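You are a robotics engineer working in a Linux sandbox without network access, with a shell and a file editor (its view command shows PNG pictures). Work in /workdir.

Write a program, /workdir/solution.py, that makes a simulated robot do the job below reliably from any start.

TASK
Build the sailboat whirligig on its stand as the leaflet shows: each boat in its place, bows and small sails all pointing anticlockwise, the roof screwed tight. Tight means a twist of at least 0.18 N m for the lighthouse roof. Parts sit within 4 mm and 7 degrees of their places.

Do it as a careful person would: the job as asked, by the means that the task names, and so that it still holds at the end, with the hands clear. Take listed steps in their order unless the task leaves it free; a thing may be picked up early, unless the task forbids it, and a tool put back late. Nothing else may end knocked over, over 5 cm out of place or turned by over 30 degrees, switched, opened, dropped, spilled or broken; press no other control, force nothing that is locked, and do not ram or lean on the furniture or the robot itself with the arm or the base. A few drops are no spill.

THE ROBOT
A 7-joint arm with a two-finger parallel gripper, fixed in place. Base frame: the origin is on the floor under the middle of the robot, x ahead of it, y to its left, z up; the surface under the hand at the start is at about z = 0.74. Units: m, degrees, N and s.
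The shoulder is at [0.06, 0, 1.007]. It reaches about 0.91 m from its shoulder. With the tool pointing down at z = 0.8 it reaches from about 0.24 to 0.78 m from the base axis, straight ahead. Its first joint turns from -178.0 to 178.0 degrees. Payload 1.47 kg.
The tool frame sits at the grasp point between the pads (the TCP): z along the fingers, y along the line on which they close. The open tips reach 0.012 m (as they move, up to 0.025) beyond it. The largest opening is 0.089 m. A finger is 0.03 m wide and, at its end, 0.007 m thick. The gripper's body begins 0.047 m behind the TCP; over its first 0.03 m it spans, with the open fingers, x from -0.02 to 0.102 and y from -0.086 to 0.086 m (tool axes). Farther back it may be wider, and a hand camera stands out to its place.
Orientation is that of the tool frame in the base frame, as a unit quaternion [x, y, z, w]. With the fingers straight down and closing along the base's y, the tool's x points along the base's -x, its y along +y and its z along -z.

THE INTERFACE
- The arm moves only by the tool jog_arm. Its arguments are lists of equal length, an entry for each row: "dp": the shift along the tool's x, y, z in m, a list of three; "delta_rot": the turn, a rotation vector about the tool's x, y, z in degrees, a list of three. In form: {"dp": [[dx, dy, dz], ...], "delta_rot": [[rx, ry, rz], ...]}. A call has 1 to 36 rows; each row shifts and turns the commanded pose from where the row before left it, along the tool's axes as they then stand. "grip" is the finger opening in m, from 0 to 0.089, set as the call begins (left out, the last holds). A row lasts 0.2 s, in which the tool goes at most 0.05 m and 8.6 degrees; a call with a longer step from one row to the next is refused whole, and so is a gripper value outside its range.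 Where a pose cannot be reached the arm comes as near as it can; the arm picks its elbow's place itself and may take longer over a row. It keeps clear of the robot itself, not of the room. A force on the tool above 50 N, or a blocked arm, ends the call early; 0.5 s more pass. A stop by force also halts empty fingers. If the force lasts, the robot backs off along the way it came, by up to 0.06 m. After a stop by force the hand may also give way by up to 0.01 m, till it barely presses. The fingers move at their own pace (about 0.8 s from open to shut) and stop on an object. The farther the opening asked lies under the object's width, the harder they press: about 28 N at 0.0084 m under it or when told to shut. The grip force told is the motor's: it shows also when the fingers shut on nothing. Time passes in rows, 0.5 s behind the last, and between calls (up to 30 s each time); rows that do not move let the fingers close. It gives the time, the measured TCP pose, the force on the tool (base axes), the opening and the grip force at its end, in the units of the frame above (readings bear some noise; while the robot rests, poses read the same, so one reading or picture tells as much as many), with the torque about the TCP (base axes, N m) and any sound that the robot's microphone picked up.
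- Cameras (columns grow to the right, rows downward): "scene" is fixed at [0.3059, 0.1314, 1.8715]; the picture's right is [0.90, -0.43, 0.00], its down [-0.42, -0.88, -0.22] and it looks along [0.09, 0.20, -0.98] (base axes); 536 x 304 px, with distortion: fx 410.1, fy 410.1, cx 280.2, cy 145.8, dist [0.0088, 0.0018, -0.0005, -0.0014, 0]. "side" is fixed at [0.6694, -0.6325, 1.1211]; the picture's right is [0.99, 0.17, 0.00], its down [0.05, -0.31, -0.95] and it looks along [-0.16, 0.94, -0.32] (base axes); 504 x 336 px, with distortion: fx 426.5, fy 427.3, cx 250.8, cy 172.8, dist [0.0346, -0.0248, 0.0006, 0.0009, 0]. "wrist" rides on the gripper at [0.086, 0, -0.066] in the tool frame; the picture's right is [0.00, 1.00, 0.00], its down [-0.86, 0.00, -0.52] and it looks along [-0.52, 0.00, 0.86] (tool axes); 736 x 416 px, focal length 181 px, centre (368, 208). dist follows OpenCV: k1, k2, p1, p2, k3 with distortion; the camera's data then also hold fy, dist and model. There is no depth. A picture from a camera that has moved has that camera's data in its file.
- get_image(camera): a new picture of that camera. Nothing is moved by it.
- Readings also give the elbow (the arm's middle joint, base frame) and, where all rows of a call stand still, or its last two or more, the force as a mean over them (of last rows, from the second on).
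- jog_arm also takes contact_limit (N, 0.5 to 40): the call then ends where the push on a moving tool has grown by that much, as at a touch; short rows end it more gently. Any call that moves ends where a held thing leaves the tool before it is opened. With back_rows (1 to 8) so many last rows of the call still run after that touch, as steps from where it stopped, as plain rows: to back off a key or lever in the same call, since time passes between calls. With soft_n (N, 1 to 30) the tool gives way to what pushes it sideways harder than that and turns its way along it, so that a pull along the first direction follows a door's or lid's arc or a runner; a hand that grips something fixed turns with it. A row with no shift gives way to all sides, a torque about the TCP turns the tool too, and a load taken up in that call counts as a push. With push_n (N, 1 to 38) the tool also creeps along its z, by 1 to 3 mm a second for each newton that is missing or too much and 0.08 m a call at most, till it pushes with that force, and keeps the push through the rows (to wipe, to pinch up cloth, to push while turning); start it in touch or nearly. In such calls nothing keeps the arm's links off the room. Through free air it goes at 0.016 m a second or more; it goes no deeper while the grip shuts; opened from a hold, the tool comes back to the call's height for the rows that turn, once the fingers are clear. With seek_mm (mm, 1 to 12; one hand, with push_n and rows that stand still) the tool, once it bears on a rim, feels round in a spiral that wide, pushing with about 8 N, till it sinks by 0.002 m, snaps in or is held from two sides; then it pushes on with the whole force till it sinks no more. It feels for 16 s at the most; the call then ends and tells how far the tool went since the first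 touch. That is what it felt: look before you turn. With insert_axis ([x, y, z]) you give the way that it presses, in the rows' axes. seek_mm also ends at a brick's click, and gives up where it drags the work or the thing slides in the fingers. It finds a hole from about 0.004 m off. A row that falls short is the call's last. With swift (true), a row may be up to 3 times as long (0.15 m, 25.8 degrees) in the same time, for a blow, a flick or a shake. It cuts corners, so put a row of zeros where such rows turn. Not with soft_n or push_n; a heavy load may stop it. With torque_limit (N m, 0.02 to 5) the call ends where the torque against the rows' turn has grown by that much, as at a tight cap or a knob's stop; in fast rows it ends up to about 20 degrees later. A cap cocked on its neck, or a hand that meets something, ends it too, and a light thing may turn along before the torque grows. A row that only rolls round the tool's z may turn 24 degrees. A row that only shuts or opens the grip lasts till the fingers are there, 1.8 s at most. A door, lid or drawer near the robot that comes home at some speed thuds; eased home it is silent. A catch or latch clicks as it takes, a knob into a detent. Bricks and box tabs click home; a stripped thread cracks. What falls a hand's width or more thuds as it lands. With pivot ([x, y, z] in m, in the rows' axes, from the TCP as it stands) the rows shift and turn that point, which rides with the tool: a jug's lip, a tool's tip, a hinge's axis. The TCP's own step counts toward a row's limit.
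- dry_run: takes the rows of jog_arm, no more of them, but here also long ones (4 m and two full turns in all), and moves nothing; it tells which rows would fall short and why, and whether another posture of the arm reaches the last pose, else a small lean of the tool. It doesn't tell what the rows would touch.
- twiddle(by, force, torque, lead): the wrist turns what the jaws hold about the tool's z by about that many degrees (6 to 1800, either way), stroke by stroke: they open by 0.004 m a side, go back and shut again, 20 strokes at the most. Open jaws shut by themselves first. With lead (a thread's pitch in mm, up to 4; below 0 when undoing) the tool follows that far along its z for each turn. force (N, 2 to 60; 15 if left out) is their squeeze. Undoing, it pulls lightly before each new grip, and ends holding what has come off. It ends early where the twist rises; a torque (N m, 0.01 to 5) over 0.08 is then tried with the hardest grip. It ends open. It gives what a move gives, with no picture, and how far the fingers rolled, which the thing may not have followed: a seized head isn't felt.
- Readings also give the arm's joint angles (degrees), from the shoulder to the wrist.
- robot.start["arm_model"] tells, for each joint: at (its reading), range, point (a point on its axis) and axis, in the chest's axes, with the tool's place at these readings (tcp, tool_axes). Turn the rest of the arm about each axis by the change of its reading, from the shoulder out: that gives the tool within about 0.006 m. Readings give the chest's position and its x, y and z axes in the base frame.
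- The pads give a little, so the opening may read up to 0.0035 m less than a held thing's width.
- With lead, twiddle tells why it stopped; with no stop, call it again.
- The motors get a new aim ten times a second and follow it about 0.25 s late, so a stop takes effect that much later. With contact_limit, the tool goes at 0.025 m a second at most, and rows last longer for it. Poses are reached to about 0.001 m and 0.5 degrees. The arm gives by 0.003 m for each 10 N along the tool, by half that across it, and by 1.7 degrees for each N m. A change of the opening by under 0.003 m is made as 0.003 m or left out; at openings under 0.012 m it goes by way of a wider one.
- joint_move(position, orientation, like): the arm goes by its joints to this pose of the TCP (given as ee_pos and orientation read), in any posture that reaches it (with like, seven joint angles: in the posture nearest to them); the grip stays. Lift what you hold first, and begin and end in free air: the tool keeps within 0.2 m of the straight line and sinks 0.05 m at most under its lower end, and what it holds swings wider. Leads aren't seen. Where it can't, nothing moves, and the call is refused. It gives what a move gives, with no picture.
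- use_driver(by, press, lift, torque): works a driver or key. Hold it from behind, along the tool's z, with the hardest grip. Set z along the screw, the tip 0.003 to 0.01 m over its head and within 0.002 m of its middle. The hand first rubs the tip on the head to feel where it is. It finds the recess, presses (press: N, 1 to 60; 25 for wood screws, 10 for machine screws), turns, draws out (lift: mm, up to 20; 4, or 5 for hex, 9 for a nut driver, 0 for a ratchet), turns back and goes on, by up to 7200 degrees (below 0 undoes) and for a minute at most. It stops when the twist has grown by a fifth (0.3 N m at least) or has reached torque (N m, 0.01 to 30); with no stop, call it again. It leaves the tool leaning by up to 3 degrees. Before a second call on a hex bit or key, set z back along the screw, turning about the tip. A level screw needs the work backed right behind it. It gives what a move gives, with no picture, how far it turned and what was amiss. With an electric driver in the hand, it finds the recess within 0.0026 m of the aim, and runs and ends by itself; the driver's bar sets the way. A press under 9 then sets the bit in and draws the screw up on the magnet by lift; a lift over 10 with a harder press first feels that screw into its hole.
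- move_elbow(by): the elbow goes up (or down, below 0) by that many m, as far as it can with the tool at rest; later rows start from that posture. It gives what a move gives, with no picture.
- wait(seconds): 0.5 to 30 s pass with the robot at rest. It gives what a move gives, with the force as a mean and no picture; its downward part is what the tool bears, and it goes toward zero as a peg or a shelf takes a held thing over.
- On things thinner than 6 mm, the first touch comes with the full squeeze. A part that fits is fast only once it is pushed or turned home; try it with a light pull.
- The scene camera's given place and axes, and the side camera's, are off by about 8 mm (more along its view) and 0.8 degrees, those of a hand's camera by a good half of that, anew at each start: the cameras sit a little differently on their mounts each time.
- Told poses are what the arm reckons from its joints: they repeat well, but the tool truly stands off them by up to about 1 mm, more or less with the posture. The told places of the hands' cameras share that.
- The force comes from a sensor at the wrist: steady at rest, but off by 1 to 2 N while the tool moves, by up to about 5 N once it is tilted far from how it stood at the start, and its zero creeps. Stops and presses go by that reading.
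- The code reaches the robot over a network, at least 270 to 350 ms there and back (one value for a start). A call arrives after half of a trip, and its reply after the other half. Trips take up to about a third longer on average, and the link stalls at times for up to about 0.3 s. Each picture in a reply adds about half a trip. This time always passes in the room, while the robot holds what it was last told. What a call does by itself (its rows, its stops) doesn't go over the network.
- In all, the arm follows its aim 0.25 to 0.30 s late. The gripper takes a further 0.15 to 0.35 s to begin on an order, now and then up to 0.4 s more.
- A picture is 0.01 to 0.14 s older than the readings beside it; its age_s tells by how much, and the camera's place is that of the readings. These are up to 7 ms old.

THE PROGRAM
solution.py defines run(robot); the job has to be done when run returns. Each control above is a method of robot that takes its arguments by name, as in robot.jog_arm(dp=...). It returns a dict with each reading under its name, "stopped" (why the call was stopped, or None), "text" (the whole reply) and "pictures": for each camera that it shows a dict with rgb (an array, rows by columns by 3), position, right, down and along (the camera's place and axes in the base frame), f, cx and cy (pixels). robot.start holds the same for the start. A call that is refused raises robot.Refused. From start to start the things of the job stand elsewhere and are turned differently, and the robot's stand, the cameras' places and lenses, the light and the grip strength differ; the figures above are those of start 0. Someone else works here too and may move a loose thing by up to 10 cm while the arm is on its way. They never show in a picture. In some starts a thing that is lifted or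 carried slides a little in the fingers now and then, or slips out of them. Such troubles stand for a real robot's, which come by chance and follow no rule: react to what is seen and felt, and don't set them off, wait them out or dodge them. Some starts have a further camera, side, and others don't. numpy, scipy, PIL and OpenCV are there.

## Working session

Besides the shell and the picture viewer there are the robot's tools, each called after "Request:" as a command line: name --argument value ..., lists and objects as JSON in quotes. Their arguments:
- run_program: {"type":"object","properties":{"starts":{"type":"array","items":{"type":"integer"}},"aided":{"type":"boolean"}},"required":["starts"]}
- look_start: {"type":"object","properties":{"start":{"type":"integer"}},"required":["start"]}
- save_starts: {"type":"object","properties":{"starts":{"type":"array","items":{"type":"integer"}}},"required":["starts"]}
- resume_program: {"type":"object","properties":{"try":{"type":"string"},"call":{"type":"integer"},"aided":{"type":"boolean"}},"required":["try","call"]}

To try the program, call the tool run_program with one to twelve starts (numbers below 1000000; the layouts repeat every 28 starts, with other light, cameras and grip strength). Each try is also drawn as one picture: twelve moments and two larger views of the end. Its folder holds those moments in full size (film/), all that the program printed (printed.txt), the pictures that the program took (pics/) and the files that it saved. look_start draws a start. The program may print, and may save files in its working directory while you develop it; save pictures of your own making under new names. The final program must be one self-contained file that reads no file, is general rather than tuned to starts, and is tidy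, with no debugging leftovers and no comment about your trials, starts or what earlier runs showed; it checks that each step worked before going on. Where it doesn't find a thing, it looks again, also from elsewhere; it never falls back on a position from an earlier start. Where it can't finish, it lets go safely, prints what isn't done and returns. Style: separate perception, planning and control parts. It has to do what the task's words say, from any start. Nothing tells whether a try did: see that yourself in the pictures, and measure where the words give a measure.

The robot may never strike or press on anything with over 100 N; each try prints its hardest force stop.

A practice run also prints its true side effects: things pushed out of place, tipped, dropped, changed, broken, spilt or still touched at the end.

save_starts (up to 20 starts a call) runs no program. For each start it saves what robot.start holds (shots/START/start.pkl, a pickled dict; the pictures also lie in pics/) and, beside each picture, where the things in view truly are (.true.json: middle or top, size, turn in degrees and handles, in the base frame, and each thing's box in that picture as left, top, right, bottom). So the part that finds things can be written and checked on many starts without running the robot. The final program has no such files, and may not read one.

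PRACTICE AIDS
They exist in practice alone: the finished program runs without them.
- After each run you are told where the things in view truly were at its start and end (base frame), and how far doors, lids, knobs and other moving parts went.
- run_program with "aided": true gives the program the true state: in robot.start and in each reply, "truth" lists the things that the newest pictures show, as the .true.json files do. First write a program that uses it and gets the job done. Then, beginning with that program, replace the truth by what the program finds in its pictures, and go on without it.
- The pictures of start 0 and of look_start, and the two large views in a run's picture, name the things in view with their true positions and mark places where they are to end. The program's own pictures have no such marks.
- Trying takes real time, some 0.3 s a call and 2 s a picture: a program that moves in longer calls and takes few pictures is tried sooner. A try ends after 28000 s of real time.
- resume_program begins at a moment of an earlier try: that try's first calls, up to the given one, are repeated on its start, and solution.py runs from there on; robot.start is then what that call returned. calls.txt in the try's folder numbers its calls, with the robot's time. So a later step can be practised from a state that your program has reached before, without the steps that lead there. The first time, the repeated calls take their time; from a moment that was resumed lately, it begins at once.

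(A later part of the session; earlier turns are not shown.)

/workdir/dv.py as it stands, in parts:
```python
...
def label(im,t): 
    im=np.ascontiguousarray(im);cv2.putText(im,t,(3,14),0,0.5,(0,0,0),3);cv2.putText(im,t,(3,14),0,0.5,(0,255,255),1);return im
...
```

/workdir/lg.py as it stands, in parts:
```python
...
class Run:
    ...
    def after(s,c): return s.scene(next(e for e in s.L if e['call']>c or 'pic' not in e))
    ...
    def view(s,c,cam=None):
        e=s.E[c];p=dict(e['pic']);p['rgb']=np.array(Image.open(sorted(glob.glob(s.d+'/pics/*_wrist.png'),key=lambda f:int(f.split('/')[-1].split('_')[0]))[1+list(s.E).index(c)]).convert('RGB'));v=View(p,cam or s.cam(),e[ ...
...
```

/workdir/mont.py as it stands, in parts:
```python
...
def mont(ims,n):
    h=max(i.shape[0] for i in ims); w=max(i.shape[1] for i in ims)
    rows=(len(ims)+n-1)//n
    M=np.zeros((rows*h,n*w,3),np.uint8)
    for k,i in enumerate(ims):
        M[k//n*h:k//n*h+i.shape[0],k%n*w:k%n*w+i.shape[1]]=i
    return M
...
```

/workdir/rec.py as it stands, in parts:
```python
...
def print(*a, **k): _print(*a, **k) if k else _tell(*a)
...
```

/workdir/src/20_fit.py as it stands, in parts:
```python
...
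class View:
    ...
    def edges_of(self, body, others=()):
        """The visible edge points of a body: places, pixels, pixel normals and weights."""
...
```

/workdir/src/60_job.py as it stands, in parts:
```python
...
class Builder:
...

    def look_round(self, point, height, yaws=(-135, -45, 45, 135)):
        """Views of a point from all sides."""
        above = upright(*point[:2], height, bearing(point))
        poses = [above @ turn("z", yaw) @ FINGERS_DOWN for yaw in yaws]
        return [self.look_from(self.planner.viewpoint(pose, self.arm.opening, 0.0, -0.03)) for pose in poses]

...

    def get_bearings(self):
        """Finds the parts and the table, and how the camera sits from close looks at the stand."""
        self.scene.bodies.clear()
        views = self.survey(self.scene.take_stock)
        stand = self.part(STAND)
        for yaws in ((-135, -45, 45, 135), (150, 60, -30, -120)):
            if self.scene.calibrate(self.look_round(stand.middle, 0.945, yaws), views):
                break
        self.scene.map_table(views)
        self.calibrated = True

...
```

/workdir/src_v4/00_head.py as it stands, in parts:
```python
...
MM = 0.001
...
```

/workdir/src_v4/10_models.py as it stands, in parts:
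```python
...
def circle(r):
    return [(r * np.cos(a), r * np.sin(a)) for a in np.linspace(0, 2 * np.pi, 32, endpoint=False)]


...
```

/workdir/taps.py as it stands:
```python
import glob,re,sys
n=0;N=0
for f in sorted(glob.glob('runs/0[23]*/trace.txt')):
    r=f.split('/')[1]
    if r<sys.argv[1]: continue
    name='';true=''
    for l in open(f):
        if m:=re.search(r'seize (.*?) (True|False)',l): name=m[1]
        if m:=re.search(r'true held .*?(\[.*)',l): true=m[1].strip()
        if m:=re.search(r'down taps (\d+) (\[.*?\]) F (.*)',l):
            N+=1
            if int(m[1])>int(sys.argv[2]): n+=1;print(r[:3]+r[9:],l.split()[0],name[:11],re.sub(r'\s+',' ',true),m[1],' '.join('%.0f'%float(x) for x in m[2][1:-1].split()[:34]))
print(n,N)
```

Request:
run_program --starts '[62,63,64,65,66,67]' --aided true

```text
start 62: the program ran to its end; ended at 3483 s after 1186 calls; force stops 0; side effects: none; picture: runs/033_start62/film.png
truly, at the start (base frame, m): whirligig stand middle [0.486, 0.012, 0.834], turned -167.0 degrees; brass bearing disc middle [0.328, -0.352, 0.744], turned -137.0 degrees; teal cross arm middle [0.509, 0.132, 0.756], turned 177.0 degrees; white cross arm middle [0.544, 0.228, 0.756], turned -7.0 degrees; red boat hull middle [0.37, -0.162, 0.752], turned 112.0 degrees; wooden sail middle [0.475, 0.335, 0.81], turned -62.0 degrees; blue boat hull middle [0.455, -0.378, 0.752], turned 4.0 degrees; wooden sail middle [0.537, 0.367, 0.81], turned -62.0 degrees; orange boat hull middle [0.592, -0.38, 0.752], turned 40.0 degrees; wooden sail middle [0.599, 0.4, 0.81], turned -62.0 degrees; green boat hull middle [0.563, -0.552, 0.752], turned 140.0 degrees; wooden sail middle [0.661, 0.433, 0.81], turned -62.0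 degrees; white tower piece middle [0.497, -0.13, 0.762], turned 44.0 degrees; black tower piece middle [0.469, -0.442, 0.757], turned -81.0 degrees; gallery disc middle [0.475, -0.258, 0.744], turned -109.0 degrees; lantern bead middle [0.661, -0.29, 0.751], turned -92.0 degrees
truly, at the end (base frame, m): whirligig stand middle [0.408, 0.042, 0.834], turned -165.0 degrees; brass bearing disc middle [0.408, 0.043, 0.784], turned -82.0 degrees; teal cross arm middle [0.407, 0.042, 0.804], turned -139.0 degrees; white cross arm middle [0.408, 0.042, 0.804], turned -50.0 degrees; red boat hull middle [0.492, 0.131, 0.813], turned 131.0 degrees; wooden sail middle [0.471, 0.333, 0.81], turned -62.0 degrees; blue boat hull middle [0.319, 0.127, 0.813], turned -139.0 degrees; wooden sail middle [0.535, 0.366, 0.81], turned -62.0 degrees; orange boat hull middle [0.323, -0.047, 0.813], turned -49.0 degrees; wooden sail middle [0.596, 0.398, 0.81], turned -62.0 degrees; green boat hull middle [0.496, -0.044, 0.813], turned 40.0 degrees; wooden sail middle [0.317, 0.126, 0.875], turned -139.0 degrees; white tower piece middle [0.407, 0.043, 0.828], turned 82.0 degrees; black tower piece middle [0.408, 0.042, 0.868], turned -13.0 degrees; gallery disc middle [0.408, 0.042, 0.89], turned -69.0 degrees; lantern bead middle [0.407, 0.042, 0.906], turned -49.0 degrees
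  28 MOVED whirligig stand [0.486 0.012 0.834] [0.408 0.042 0.834] -167.0 -165.0 0
  55  held True [ 0.1 -2.2  0. ] [0. 0. 0.] free [ 0.3 -0.  -0.3] [0.3 0.4 0. ] 0.93 [ 24 -33 -19 144 -11  69  11]
  71 Trouble: the jaws didn't shut well on the teal arm.
 117 Trouble: the jaws didn't shut well on the teal arm.
 180  held True [-2.3 -2.2  2.4] [ 0.1 -0.1  0. ] free [-0.2 -0.   0.1] [ 0.1  0.1 -0. ] 0.85 [ -9 -25   8 139   3  67 -45]
 211 Trouble: the jaws didn't shut well on the white arm.
 317  held True [-0.1 -2.1  0. ] [0. 0. 0.] free [0.1 0.  0.1] [-0.1  0.3  0. ] 0.89 [ 18 -31 -14 139  -8  72  -4]
 334 STOP jog_arm stopped in row 5: the held thing left the tool; the commanded pose is now the measured one
 334 Trouble: stopped in row 5: the held thing left the tool; the commanded pose is now the measured one.
 415  held True [-0.1 -2.3  0. ] [0. 0. 0.] free [-0.2 -0.   0.3] [-0.1  0.3  0. ] 0.86 [-37 -36  30 140  18  73 -28]
 433  held True [-0.6 -1.4  0. ] [0. 0. 0.] free [-0.7  0.1  0.5] [-0.3 -0.  -0. ] 0.91 [-36 -36  31 142  18  70 -28]
 603  held True [ 0.  -2.4  0. ] [0. 0. 0.] free [-0.1  0.   0.2] [ 0. -0. -0.] 0.90 [  2   8  19 124  -4  48  73]
 624  held True [ 0.  -2.1  2.1] [0. 0. 0.] free [0.7 0.3 0.1] [-0.5  1.5 -0. ] 0.85 [ 26 -36   8 165   6  50 -12]
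 639 Trouble: the jaws didn't shut well on the orange hull.
 718 Trouble: the jaws didn't shut well on the orange hull.
 788 Trouble: the jaws didn't shut well on the orange hull.
 857  held True [-4.7 -2.3  4.4] [-0.  -1.5  0. ] free [-0.5 -0.   0.4] [-0.1 -0.3  0. ] 0.89 [-26 -39  12 163  14  64  25]
 876  held True [-0.2 -1.9  0. ] [0. 0. 0.] free [-0.1 -0.  -0.1] [-0.4 -0.3  0. ] 0.81 [ 12  13 -17 117  -4  57 138]
 912 Trouble: the jaws didn't shut well on the sail.
 958 Trouble: the jaws didn't shut well on the sail.
1013 Trouble: the jaws didn't shut well on the sail.
1059 Trouble: the jaws didn't shut well on the sail.
1181 Trouble: the jaws didn't shut well on the sail.
1186 Not done: sail on the red hull.
1186 Not done: sail on the orange hull.
1186 Not done: sail on the green hull.

start 63: the program ran to its end; ended at 1259 s after 473 calls; force stops 0; side effects: none; picture: runs/033_start63/film.png
truly, at the start (base frame, m): whirligig stand middle [0.408, 0.275, 0.834], turned -139.0 degrees; brass bearing disc middle [0.482, 0.467, 0.744], turned 18.0 degrees; teal cross arm middle [0.319, 0.522, 0.756], turned 60.0 degrees; white cross arm middle [0.067, 0.459, 0.756], turned -50.0 degrees; red boat hull middle [0.702, 0.043, 0.752], turned -100.0 degrees; wooden sail middle [0.15, 0.541, 0.81], turned -33.0 degrees; blue boat hull middle [0.849, -0.056, 0.752], turned -64.0 degrees; wooden sail middle [0.188, 0.6, 0.81], turned -33.0 degrees; orange boat hull middle [0.304, 0.184, 0.752], turned -37.0 degrees; wooden sail middle [0.226, 0.659, 0.81], turned -33.0 degrees; green boat hull middle [0.562, 0.339, 0.752], turned 0.0 degrees; wooden sail middle [0.265, 0.717, 0.81], turned -33.0 degrees; white tower piece middle [0.763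, 0.176, 0.762], turned 102.0 degrees; black tower piece middle [0.529, 0.166, 0.757], turned 49.0 degrees; gallery disc middle [0.558, 0.033, 0.744], turned -157.0 degrees; lantern bead middle [0.575, 0.223, 0.751], turned -135.0 degrees
truly, at the end (base frame, m): whirligig stand middle [0.408, 0.276, 0.834], turned -138.0 degrees; brass bearing disc middle [0.408, 0.275, 0.784], turned 14.0 degrees; teal cross arm middle [0.408, 0.276, 0.804], turned -1.0 degrees; white cross arm middle [0.408, 0.276, 0.804], turned -90.0 degrees; red boat hull middle [0.53, 0.285, 0.813], turned 88.0 degrees; wooden sail middle [0.286, 0.265, 0.875], turned -92.0 degrees; blue boat hull middle [0.398, 0.398, 0.813], turned 179.0 degrees; wooden sail middle [0.531, 0.288, 0.875], turned 88.0 degrees; orange boat hull middle [0.286, 0.267, 0.813], turned -92.0 degrees; wooden sail middle [0.42, 0.154, 0.875], turned 0.0 degrees; green boat hull middle [0.418, 0.154, 0.813], turned -1.0 degrees; wooden sail middle [0.396, 0.398, 0.875], turned 179.0 degrees; white tower piece middle [0.408, 0.275, 0.828], turned 141.0 degrees; black tower piece middle [0.408, 0.275, 0.868], turned 78.0 degrees; gallery disc middle [0.408, 0.276, 0.89], turned -113.0 degrees; lantern bead middle [0.407, 0.275, 0.906], turned -91.0 degrees
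  91 MOVED white cross arm [0.067 0.459 0.756] [0.128 0.394 0.756] -50.0 -50.0 0

start 64: the program ran to its end; ended at 1131 s after 406 calls; force stops 0; side effects: none; picture: runs/033_start64/film.png
truly, at the start (base frame, m): whirligig stand middle [0.431, 0.096, 0.834], turned -1.0 degrees; brass bearing disc middle [0.565, -0.417, 0.744], turned -3.0 degrees; teal cross arm middle [0.489, 0.252, 0.756], turned 8.0 degrees; white cross arm middle [0.573, 0.338, 0.756], turned -5.0 degrees; red boat hull middle [0.349, -0.194, 0.752], turned -85.0 degrees; wooden sail middle [0.358, 0.502, 0.81], turned -110.0 degrees; blue boat hull middle [0.402, -0.427, 0.752], turned 120.0 degrees; wooden sail middle [0.423, 0.478, 0.81], turned -110.0 degrees; orange boat hull middle [0.508, -0.128, 0.752], turned -113.0 degrees; wooden sail middle [0.489, 0.453, 0.81], turned -110.0 degrees; green boat hull middle [0.313, 0.034, 0.752], turned 105.0 degrees; wooden sail middle [0.555, 0.429, 0.81], turned -110.0 degrees; white tower piece middle [0.611, -0.063, 0.762], turned 97.0 degrees; black tower piece middle [0.756, -0.23, 0.757], turned -84.0 degrees; gallery disc middle [0.509, -0.33, 0.744], turned 74.0 degrees; lantern bead middle [0.41, -0.23, 0.751], turned 9.0 degrees
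truly, at the end (base frame, m): whirligig stand middle [0.431, 0.096, 0.834], turned -1.0 degrees; brass bearing disc middle [0.431, 0.096, 0.784], turned 56.0 degrees; teal cross arm middle [0.431, 0.096, 0.804], turned 50.0 degrees; white cross arm middle [0.431, 0.096, 0.804], turned -39.0 degrees; red boat hull middle [0.499, 0.198, 0.813], turned 140.0 degrees; wooden sail middle [0.328, 0.162, 0.875], turned -131.0 degrees; blue boat hull middle [0.329, 0.164, 0.813], turned -130.0 degrees; wooden sail middle [0.534, 0.028, 0.875], turned 50.0 degrees; orange boat hull middle [0.362, -0.006, 0.813], turned -40.0 degrees; wooden sail middle [0.497, 0.199, 0.875], turned 140.0 degrees; green boat hull middle [0.533, 0.027, 0.813], turned 50.0 degrees; wooden sail middle [0.364, -0.007, 0.875], turned -40.0 degrees; white tower piece middle [0.431, 0.095, 0.828], turned 123.0 degrees; black tower piece middle [0.431, 0.096, 0.868], turned -49.0 degrees; gallery disc middle [0.431, 0.096, 0.89], turned 124.0 degrees; lantern bead middle [0.431, 0.096, 0.906], turned 55.0 degrees
 350  gauge 3.6

start 65: the program ran to its end; ended at 1410 s after 546 calls; force stops 0; side effects: none; picture: runs/033_start65/film.png
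truly, at the start (base frame, m): whirligig stand middle [0.315, 0.274, 0.834], turned -72.0 degrees; brass bearing disc middle [0.781, 0.378, 0.744], turned -143.0 degrees; teal cross arm middle [0.166, 0.585, 0.756], turned 45.0 degrees; white cross arm middle [0.289, 0.555, 0.756], turned 51.0 degrees; red boat hull middle [0.492, 0.392, 0.752], turned 44.0 degrees; wooden sail middle [0.045, 0.603, 0.81], turned -26.0 degrees; blue boat hull middle [0.469, 0.105, 0.752], turned -57.0 degrees; wooden sail middle [0.076, 0.666, 0.81], turned -26.0 degrees; orange boat hull middle [0.346, 0.485, 0.752], turned 36.0 degrees; wooden sail middle [0.107, 0.729, 0.81], turned -26.0 degrees; green boat hull middle [0.538, 0.217, 0.752], turned -47.0 degrees; wooden sail middle [0.138, 0.791, 0.81], turned -26.0 degrees; white tower piece middle [0.657, 0.137, 0.762], turned -10.0 degrees; black tower piece middle [0.606, 0.269, 0.757], turned -133.0 degrees; gallery disc middle [0.603, 0.396, 0.744], turned 54.0 degrees; lantern bead middle [0.502, 0.499, 0.751], turned 70.0 degrees
truly, at the end (base frame, m): whirligig stand middle [0.313, 0.272, 0.834], turned -72.0 degrees; brass bearing disc middle [0.313, 0.272, 0.784], turned -127.0 degrees; teal cross arm middle [0.314, 0.272, 0.804], turned 79.0 degrees; white cross arm middle [0.314, 0.272, 0.804], turned -12.0 degrees; red boat hull middle [0.326, 0.395, 0.813], turned 168.0 degrees; wooden sail middle [0.191, 0.284, 0.875], turned -103.0 degrees; blue boat hull middle [0.192, 0.286, 0.813], turned -102.0 degrees; wooden sail middle [0.304, 0.15, 0.875], turned -11.0 degrees; orange boat hull middle [0.301, 0.151, 0.813], turned -11.0 degrees; wooden sail middle [0.323, 0.396, 0.875], turned 168.0 degrees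; green boat hull middle [0.435, 0.259, 0.813], turned 79.0 degrees; wooden sail middle [0.435, 0.262, 0.875], turned 79.0 degrees; white tower piece middle [0.313, 0.273, 0.828], turned 32.0 degrees; black tower piece middle [0.313, 0.273, 0.868], turned -115.0 degrees; gallery disc middle [0.314, 0.273, 0.89], turned 72.0 degrees; lantern bead middle [0.313, 0.272, 0.906], turned 70.0 degrees
 212  held True [-1.6 -0.2  1.1] [0.4 2.6 0. ] free [-0.2 -0.1  0.2] [ 0.1 -0.3 -0. ] 0.81 [ 47 -24  -6 139  -3  66  -6]

start 66: the program ran to its end; ended at 1217 s after 423 calls; force stops 0; side effects: none; picture: runs/033_start66/film.png
truly, at the start (base frame, m): whirligig stand middle [0.526, 0.087, 0.834], turned -115.0 degrees; brass bearing disc middle [0.52, -0.086, 0.744], turned 153.0 degrees; teal cross arm middle [0.427, 0.228, 0.756], turned 0.0 degrees; white cross arm middle [0.432, 0.279, 0.756], turned -2.0 degrees; red boat hull middle [0.608, -0.115, 0.752], turned 76.0 degrees; wooden sail middle [0.361, 0.405, 0.81], turned -98.0 degrees; blue boat hull middle [0.339, -0.172, 0.752], turned -23.0 degrees; wooden sail middle [0.431, 0.395, 0.81], turned -98.0 degrees; orange boat hull middle [0.354, 0.065, 0.752], turned 71.0 degrees; wooden sail middle [0.5, 0.385, 0.81], turned -98.0 degrees; green boat hull middle [0.683, -0.306, 0.752], turned 5.0 degrees; wooden sail middle [0.569, 0.374, 0.81], turned -98.0 degrees; white tower piece middle [0.521, -0.215, 0.762], turned 163.0 degrees; black tower piece middle [0.532, -0.29, 0.757], turned 165.0 degrees; gallery disc middle [0.429, -0.077, 0.744], turned 59.0 degrees; lantern bead middle [0.663, -0.382, 0.751], turned 129.0 degrees
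truly, at the end (base frame, m): whirligig stand middle [0.526, 0.087, 0.834], turned -115.0 degrees; brass bearing disc middle [0.525, 0.087, 0.784], turned -174.0 degrees; teal cross arm middle [0.526, 0.087, 0.804], turned 31.0 degrees; white cross arm middle [0.526, 0.087, 0.804], turned -59.0 degrees; red boat hull middle [0.625, 0.16, 0.813], turned 121.0 degrees; wooden sail middle [0.428, 0.012, 0.875], turned -59.0 degrees; blue boat hull middle [0.453, 0.186, 0.813], turned -150.0 degrees; wooden sail middle [0.624, 0.163, 0.875], turned 121.0 degrees; orange boat hull middle [0.427, 0.014, 0.813], turned -59.0 degrees; wooden sail middle [0.451, 0.185, 0.875], turned -150.0 degrees; green boat hull middle [0.599, -0.012, 0.813], turned 31.0 degrees; wooden sail middle [0.601, -0.01, 0.875], turned 31.0 degrees; white tower piece middle [0.526, 0.087, 0.828], turned -155.0 degrees; black tower piece middle [0.526, 0.088, 0.868], turned -149.0 degrees; gallery disc middle [0.525, 0.087, 0.89], turned 120.0 degrees; lantern bead middle [0.526, 0.087, 0.906], turned 175.0 degrees
 252 Trouble: there is no clear way for the hand.

start 67: the program ran to its end; ended at 1374 s after 562 calls; force stops 0; side effects: none; picture: runs/033_start67/film.png
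truly, at the start (base frame, m): whirligig stand middle [0.513, 0.459, 0.834], turned -144.0 degrees; brass bearing disc middle [0.778, 0.258, 0.744], turned -141.0 degrees; teal cross arm middle [0.349, 0.539, 0.756], turned 53.0 degrees; white cross arm middle [0.213, 0.357, 0.756], turned -30.0 degrees; red boat hull middle [0.423, 0.338, 0.752], turned -85.0 degrees; wooden sail middle [0.056, 0.506, 0.81], turned -48.0 degrees; blue boat hull middle [0.684, -0.143, 0.752], turned -157.0 degrees; wooden sail middle [0.108, 0.552, 0.81], turned -48.0 degrees; orange boat hull middle [0.628, 0.137, 0.752], turned -79.0 degrees; wooden sail middle [0.161, 0.599, 0.81], turned -48.0 degrees; green boat hull middle [0.621, -0.011, 0.752], turned 121.0 degrees; wooden sail middle [0.213, 0.646, 0.81], turned -48.0 degrees; white tower piece middle [0.539, 0.306, 0.762], turned 133.0 degrees; black tower piece middle [0.783, -0.081, 0.757], turned 6.0 degrees; gallery disc middle [0.742, 0.093, 0.744], turned -170.0 degrees; lantern bead middle [0.652, 0.341, 0.751], turned -176.0 degrees
truly, at the end (base frame, m): whirligig stand middle [0.513, 0.458, 0.834], turned -144.0 degrees; brass bearing disc middle [0.513, 0.458, 0.784], turned -105.0 degrees; teal cross arm middle [0.512, 0.458, 0.804], turned 87.0 degrees; white cross arm middle [0.512, 0.458, 0.804], turned 177.0 degrees; red boat hull middle [0.508, 0.58, 0.813], turned 176.0 degrees; wooden sail middle [0.505, 0.58, 0.875], turned 176.0 degrees; blue boat hull middle [0.39, 0.452, 0.813], turned -94.0 degrees; wooden sail middle [0.389, 0.449, 0.875], turned -93.0 degrees; orange boat hull middle [0.517, 0.335, 0.813], turned -4.0 degrees; wooden sail middle [0.634, 0.465, 0.875], turned 87.0 degrees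; green boat hull middle [0.634, 0.463, 0.813], turned 88.0 degrees; wooden sail middle [0.52, 0.334, 0.875], turned -3.0 degrees; white tower piece middle [0.512, 0.459, 0.828], turned 140.0 degrees; black tower piece middle [0.512, 0.458, 0.868], turned 52.0 degrees; gallery disc middle [0.512, 0.458, 0.89], turned -149.0 degrees; lantern bead middle [0.513, 0.459, 0.906], turned -165.0 degrees
 180  held True [0.  0.1 2.3] [ 0. -0. -0.] free [-0.3 -0.   0.5] [0.2 0.8 0. ] 0.96 [ 25  27  26  82 -12  74  57]
 226  held True [0.1 0.3 2.7] [-0.  0. -0.] free [ 0.2 -0.2 -0.1] [0.4 0.2 0. ] 0.92 [ 17  22  31  91 -14  61   9]
 465  gauge 6.0
```

```bash
cd /workdir; awk '($1<=125)' runs/033_start62/trace.txt | cut -c1-220 | head -40; echo; awk '($1>=235 && $1<=300)' runs/033_start66/trace.txt | cut -c1-220 | head -20; python3 taps.py 033 8 | cut -c1-200
```

```text
   2    7.0   . joint_move None [-28 -10  -2 101   0  89   0] 0.0887 [0.4239, -0.21, 1.1294]
  15   33.7   . move_elbow None [ 66  23  24  79 -12  55   6] 0.0887 [0.1183, 0.6775, 1.0804]
  28   87.2 MOVED whirligig stand [0.486 0.012 0.834] [0.408 0.042 0.834] -167.0 -165.0 0
  42  142.2 cal [-0.233 -0.069  0.125] [-1.034  1.533  3.026] []
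  45  171.4  sight brass disc True [ 3.6 -1.3  0. ] [0. 0. 0.] 0.90 0.93
  48  177.1  sight brass disc True [ 0.3 -0.1  0. ] [0. 0. 0.] 0.80 0.89
  50  179.6  seize brass disc True off [ 0.6 -0.6  0.4] [0.3 0.1 0.1] bias [-1.8 -2.4  1.7] [-0.1 -0.5  0. ] w 0.0548 tilt 0 [-10  22 -41 134  27  32 -12]
  53  187.6    true held brass bearing disc [ 2.1 -0.5 -0.1] 0
  53  187.6  sight stand True [-83.6  26.5   0. ] [0. 0. 0.] 0.83 0.78
  53  187.6  closely stand [-0.  0.  0.] [0. 0. 0.] 0.83
  55  191.4    true held brass bearing disc [2.4 0.1 0.1] 0
  55  191.4  sight stand True [0.9 0.7 0. ] [0. 0. 0.] 0.72 0.71
  55  191.4  closely stand [-0.3 -0.1  0. ] [0. 0. 0.] 0.71
  55  191.4  held True [ 0.1 -2.2  0. ] [0. 0. 0.] free [ 0.3 -0.  -0.3] [0.3 0.4 0. ] 0.93 [ 24 -33 -19 144 -11  69  11]
  58  204.2  down taps 1 [-3.5] F [-0.1, 0.3, -1.2]
  58  204.2  let go [-0.1 -0.  76.5] F [-0.1, 0.3, -1.2]
  62  210.5  sight stand True [-0.5  0.1  0. ] [0. 0. 0.] 0.61 0.77
  62  210.5  mounted brass disc -0.6 yaw 0.0
  62  210.5 in the way [] yaw 42.24917542619461
  65  218.1  sight teal arm True [ 1.4  4.8 -0. ] [ 0.   0.  -0.1] 0.91 0.97
  68  223.9  sight teal arm True [ 0.5  0.1 -0. ] [ 0.   0.  -0.1] 0.83 0.98
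  70  226.7  seize teal arm False off [ 0.6 -1.   0.3] [-0.  0.  0.] bias [ 1.1 -1.5 -1.7] [ 0.4 -3.2 -0. ] w 0.0281 tilt 0 [ 28  20 -12 129   7  32  14]
  71  229.0 Trouble: the jaws didn't shut well on the teal arm.
  72  230.8   . wait None [ 28  20 -12 129   7  32  14] 0.0455 [0.5072, 0.133, 0.7673]
  76  239.8   . joint_move None [ 11 -10  -1 101   0  89   0] 0.0455 [0.4737, 0.0733, 1.1303]
  89  268.8   . move_elbow None [ 59  25  34  79 -18  56  10] 0.0876 [0.1189, 0.6774, 1.0799]
 100  294.0  mounted sail 1.7 yaw 42.2
 100  294.0  mounted sail 1.6 yaw 42.2
 100  294.0  mounted sail 0.7 yaw 42.2
 100  294.0  mounted sail -0.6 yaw 42.2
 108  329.8 made out teal arm lead [0.505 0.134 0.756] 0.65 ('', array([0.513, 0.135, 0.756]), 0) true ([0.509, 0.133, 0.756], 0)
 108  329.8 in the way [] yaw 42.11502437935299
 111  355.9  sight teal arm True [-5.5  0.   0. ] [ 0.  0. -0.] 0.93 0.95
 114  361.6  sight teal arm True [0.7 0.3 0. ] [0.  0.  0.1] 0.84 0.98
 116  364.5  seize teal arm False off [ 0.3 -0.8 -0.4] [-0.2 -0.2 -0.4] bias [ 0.9 -0.2  0.4] [-0.  -0.4  0. ] w 0.0281 tilt 0 [  6  20  10 129  -6  31  25]
 117  366.6 Trouble: the jaws didn't shut well on the teal arm.
 118  368.5   . wait None [  6  20  10 129  -6  31  25] 0.0455 [0.5077, 0.1341, 0.7666]
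 122  377.4   . joint_move None [  8 -10   2 101   0  89   0] 0.0455 [0.4738, 0.073, 1.1299]

 236  723.9  sight blue hull True [-0.2 -0.8  0. ] [0.  0.  0.3] 0.89 0.89
 239  729.9  sight blue hull True [-0.2  0.1  0. ] [ 0.   0.  -0.1] 0.84 0.82
 241  732.8  seize blue hull True off [ 0.4 -0.5  0.2] [ 0.3 -0.2  0.3] bias [-1.1 -0.5  1.1] [ 0.5 -0.5  0. ] w 0.036 tilt 28 [-20  13 -10 135  -2  60  -6]
 244  744.3    true held blue boat hull [-0. -0.  0.] 0
 244  744.3  sight stand True [-0.  -0.1  0. ] [0.  0.  0.1] 0.22 0.52
 244  744.3  closely white arm [-0.1  0.   0. ] [0. 0. 0.] 0.88
 244  744.3  held True [-0.  -0.2  0. ] [0. 0. 0.] free [-0.2 -0.2  0.2] [-0.1  0.3 -0. ] 0.84 [-12 -10  35 144  30  18 146]
 246  751.4  down taps 1 [0.4] F [0.0, 0.6, -0.9]
 246  751.4  let go [-0.4 -0.5  0.4] [-0.  -0.2 -0.2] F [0.0, 0.6, -0.9]
 251  769.6  sight stand True [ 0.1 -0.1  0. ] [ 0.   0.  -0.2] 0.44 0.48
 251  769.6  mounted blue hull -0.2 yaw 30.7
 252  772.2 Trouble: there is no clear way for the hand.
 253  782.1   . wait None [  55  -12  -26  153  -26   11 -157] 0.054 [0.4321, 0.2436, 0.8969]
 256  795.5   . joint_move None [ 32 -10  -1 101   0  89   0] 0.054 [0.4244, 0.2102, 1.1303]
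 279  850.5  mounted red hull 0.1 yaw 30.8
 279  850.5  mounted blue hull -0.3 yaw 30.8
 279  850.5  mounted sail 0.5 yaw 30.8
 279  850.5  mounted sail 0.5 yaw 30.8
 279  850.5  mounted sail 0.6 yaw 30.8
 279  850.5  mounted sail 1.1 yaw 30.8
03362 198 teal arm [ 1.6 -0.6 0.6] 0 9 65 65 65 64 56 34 19 20 -1
03362 302 white arm [ 2.7 -0.3 0.5] 0 16 56 56 56 55 56 56 56 56 56 56 55 56 56 56 56 -2
03362 512 lantern bea [ 1.7 -0.3 0.8] 0 26 33 33 34 33 33 33 33 33 33 34 24 24 24 24 26 26 26 27 25 24 24 28 24 24 5 2
03362 567 roof [ 1.7 -0.3 0.8] 0 20 6 6 6 6 6 6 6 6 6 6 6 6 6 6 6 6 6 5 5 0
03362 1168 sail [2.5 0.7 0.7] 1 30 4 5 5 7 4 5 4 6 4 6 4 4 5 4 5 6 6 7 6 7 4 4 5 5 6 6 5 4 6 4
03363 260 red hull [0.5 0.3 1.1] 0 9 15 8 9 11 6 6 7 6 2
03363 315 blue hull [-0.1 -0.2 1.8] 0 12 15 16 16 16 15 14 7 6 8 7 8 2
03363 391 sail [-0.6 -0.7 1.3] 0 9 12 13 12 13 14 13 14 12 0
03364 389 sail [ 0.3 0.7 -0.5] 0 9 13 13 13 13 14 13 13 13 0
03365 138 teal arm [-1.2 0.4 0.7] 0 30 56 56 56 56 56 56 59 58 58 56 56 58 56 57 56 56 57 58 55 56 56 57 58 57 58 56 56 57 56 56
03365 291 lantern bea [-0.1 0.1 -0.3] 0 30 24 24 26 26 26 24 24 24 26 26 26 24 24 25 24 25 24 27 27 27 27 26 24 24 24 24 24 24 25 25
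03365 482 sail [0.4 0.4 0.6] 0 9 12 12 13 12 13 13 12 13 0
03367 119 brass disc [-0.9 0.3 0.1] 0 30 60 59 60 60 59 59 60 60 60 59 60 60 60 59 60 60 59 60 59 59 59 60 60 60 59 60 60 60 59 -3
03367 544 sail [-0.5 -0.8 0.3] 2 30 4 5 4 4 4 4 5 4 4 4 4 4 4 4 4 4 4 4 4 4 4 4 4 4 4 4 4 4 5 5
14 95
```

```bash
cd /workdir && cat > t1.py <<'E'
from lg import *
R=Run('033_start62')
for c,e in R.E.items():
    if c<60: print(c,e['stack'][-3:],[t['centre'] for t in e['truth'] if 'stand' in t['name']],(np.degrees(e['error'][:3])).round(2),(e['error'][3:]/MM).round(1))
cs=[c for c,e in R.E.items() if 'get_bearings' in e['stack'] and 'look_round' in e['stack']]
S=R.after(cs[-1]);ims=[]
for c in cs:
    v=R.view(c);im=np.ascontiguousarray(v.rgb[:,:,::-1])
    for b in S.bodies:
        for p in v.edges_of(b,S.bodies)[1]: cv2.circle(im,tuple(np.round(p).astype(int)),0,(255,0,255),-1)
    ims.append(label(im,str(c)))
cv2.imwrite('v/a.png',mont(ims[:8],2))
E
export OMP_NUM_THREADS=1 OPENBLAS_NUM_THREADS=1; python3 t1.py | cut -c1-160
```

```text
5 ['get_bearings', 'survey', 'look_from'] [[0.486, 0.012, 0.834]] [0. 0. 0.] [0. 0. 0.]
7 ['get_bearings', 'survey', 'look_from'] [[0.486, 0.012, 0.834]] [0. 0. 0.] [0. 0. 0.]
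9 ['get_bearings', 'survey', 'look_from'] [[0.486, 0.012, 0.834]] [0. 0. 0.] [0. 0. 0.]
11 ['get_bearings', 'survey', 'look_from'] [[0.486, 0.012, 0.834]] [0. 0. 0.] [0. 0. 0.]
13 ['get_bearings', 'survey', 'look_from'] [[0.486, 0.012, 0.834]] [0. 0. 0.] [0. 0. 0.]
16 ['get_bearings', 'survey', 'look_from'] [[0.486, 0.012, 0.834]] [0. 0. 0.] [0. 0. 0.]
18 ['get_bearings', 'survey', 'look_from'] [[0.486, 0.012, 0.834]] [0. 0. 0.] [0. 0. 0.]
20 ['get_bearings', 'survey', 'look_from'] [[0.486, 0.012, 0.834]] [0. 0. 0.] [0. 0. 0.]
22 ['get_bearings', 'survey', 'look_from'] [[0.486, 0.012, 0.834]] [0. 0. 0.] [0. 0. 0.]
24 ['get_bearings', 'survey', 'look_from'] [[0.486, 0.012, 0.834]] [0. 0. 0.] [0. 0. 0.]
26 ['get_bearings', 'survey', 'look_from'] [[0.486, 0.012, 0.834]] [0. 0. 0.] [0. 0. 0.]
28 ['get_bearings', 'look_round', 'look_from'] [[0.408, 0.042, 0.834]] [0. 0. 0.] [0. 0. 0.]
30 ['get_bearings', 'look_round', 'look_from'] [[0.408, 0.042, 0.834]] [0. 0. 0.] [0. 0. 0.]
32 ['get_bearings', 'look_round', 'look_from'] [[0.408, 0.042, 0.834]] [0. 0. 0.] [0. 0. 0.]
34 ['get_bearings', 'look_round', 'look_from'] [[0.408, 0.042, 0.834]] [0. 0. 0.] [0. 0. 0.]
36 ['get_bearings', 'look_round', 'look_from'] [[0.408, 0.042, 0.834]] [-0.09  0.47  0.45] [-0.4  4.   5.6]
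38 ['get_bearings', 'look_round', 'look_from'] [[0.408, 0.042, 0.834]] [-0.09  0.47  0.45] [-0.4  4.   5.6]
40 ['get_bearings', 'look_round', 'look_from'] [[0.408, 0.042, 0.834]] [-0.09  0.47  0.45] [-0.4  4.   5.6]
42 ['get_bearings', 'look_round', 'look_from'] [[0.408, 0.042, 0.834]] [-0.09  0.47  0.45] [-0.4  4.   5.6]
45 ['take', 'reach_for', 'look_from'] [[0.408, 0.042, 0.834]] [-0.23 -0.07  0.12] [-1.   1.5  3. ]
48 ['fetch', 'take', 'reach_for'] [[0.408, 0.042, 0.834]] [-0.23 -0.07  0.12] [-1.   1.5  3. ]
50 ['mount', 'fetch', 'take'] [[0.408, 0.042, 0.834]] [-0.23 -0.07  0.12] [-1.   1.5  3. ]
53 ['insert', 'line_up', 'look_from'] [[0.408, 0.042, 0.834]] [-0.23 -0.07  0.12] [-1.   1.5  3. ]
55 ['insert', 'line_up', 'look_from'] [[0.408, 0.042, 0.834]] [-0.23 -0.07  0.12] [-1.   1.5  3. ]
```

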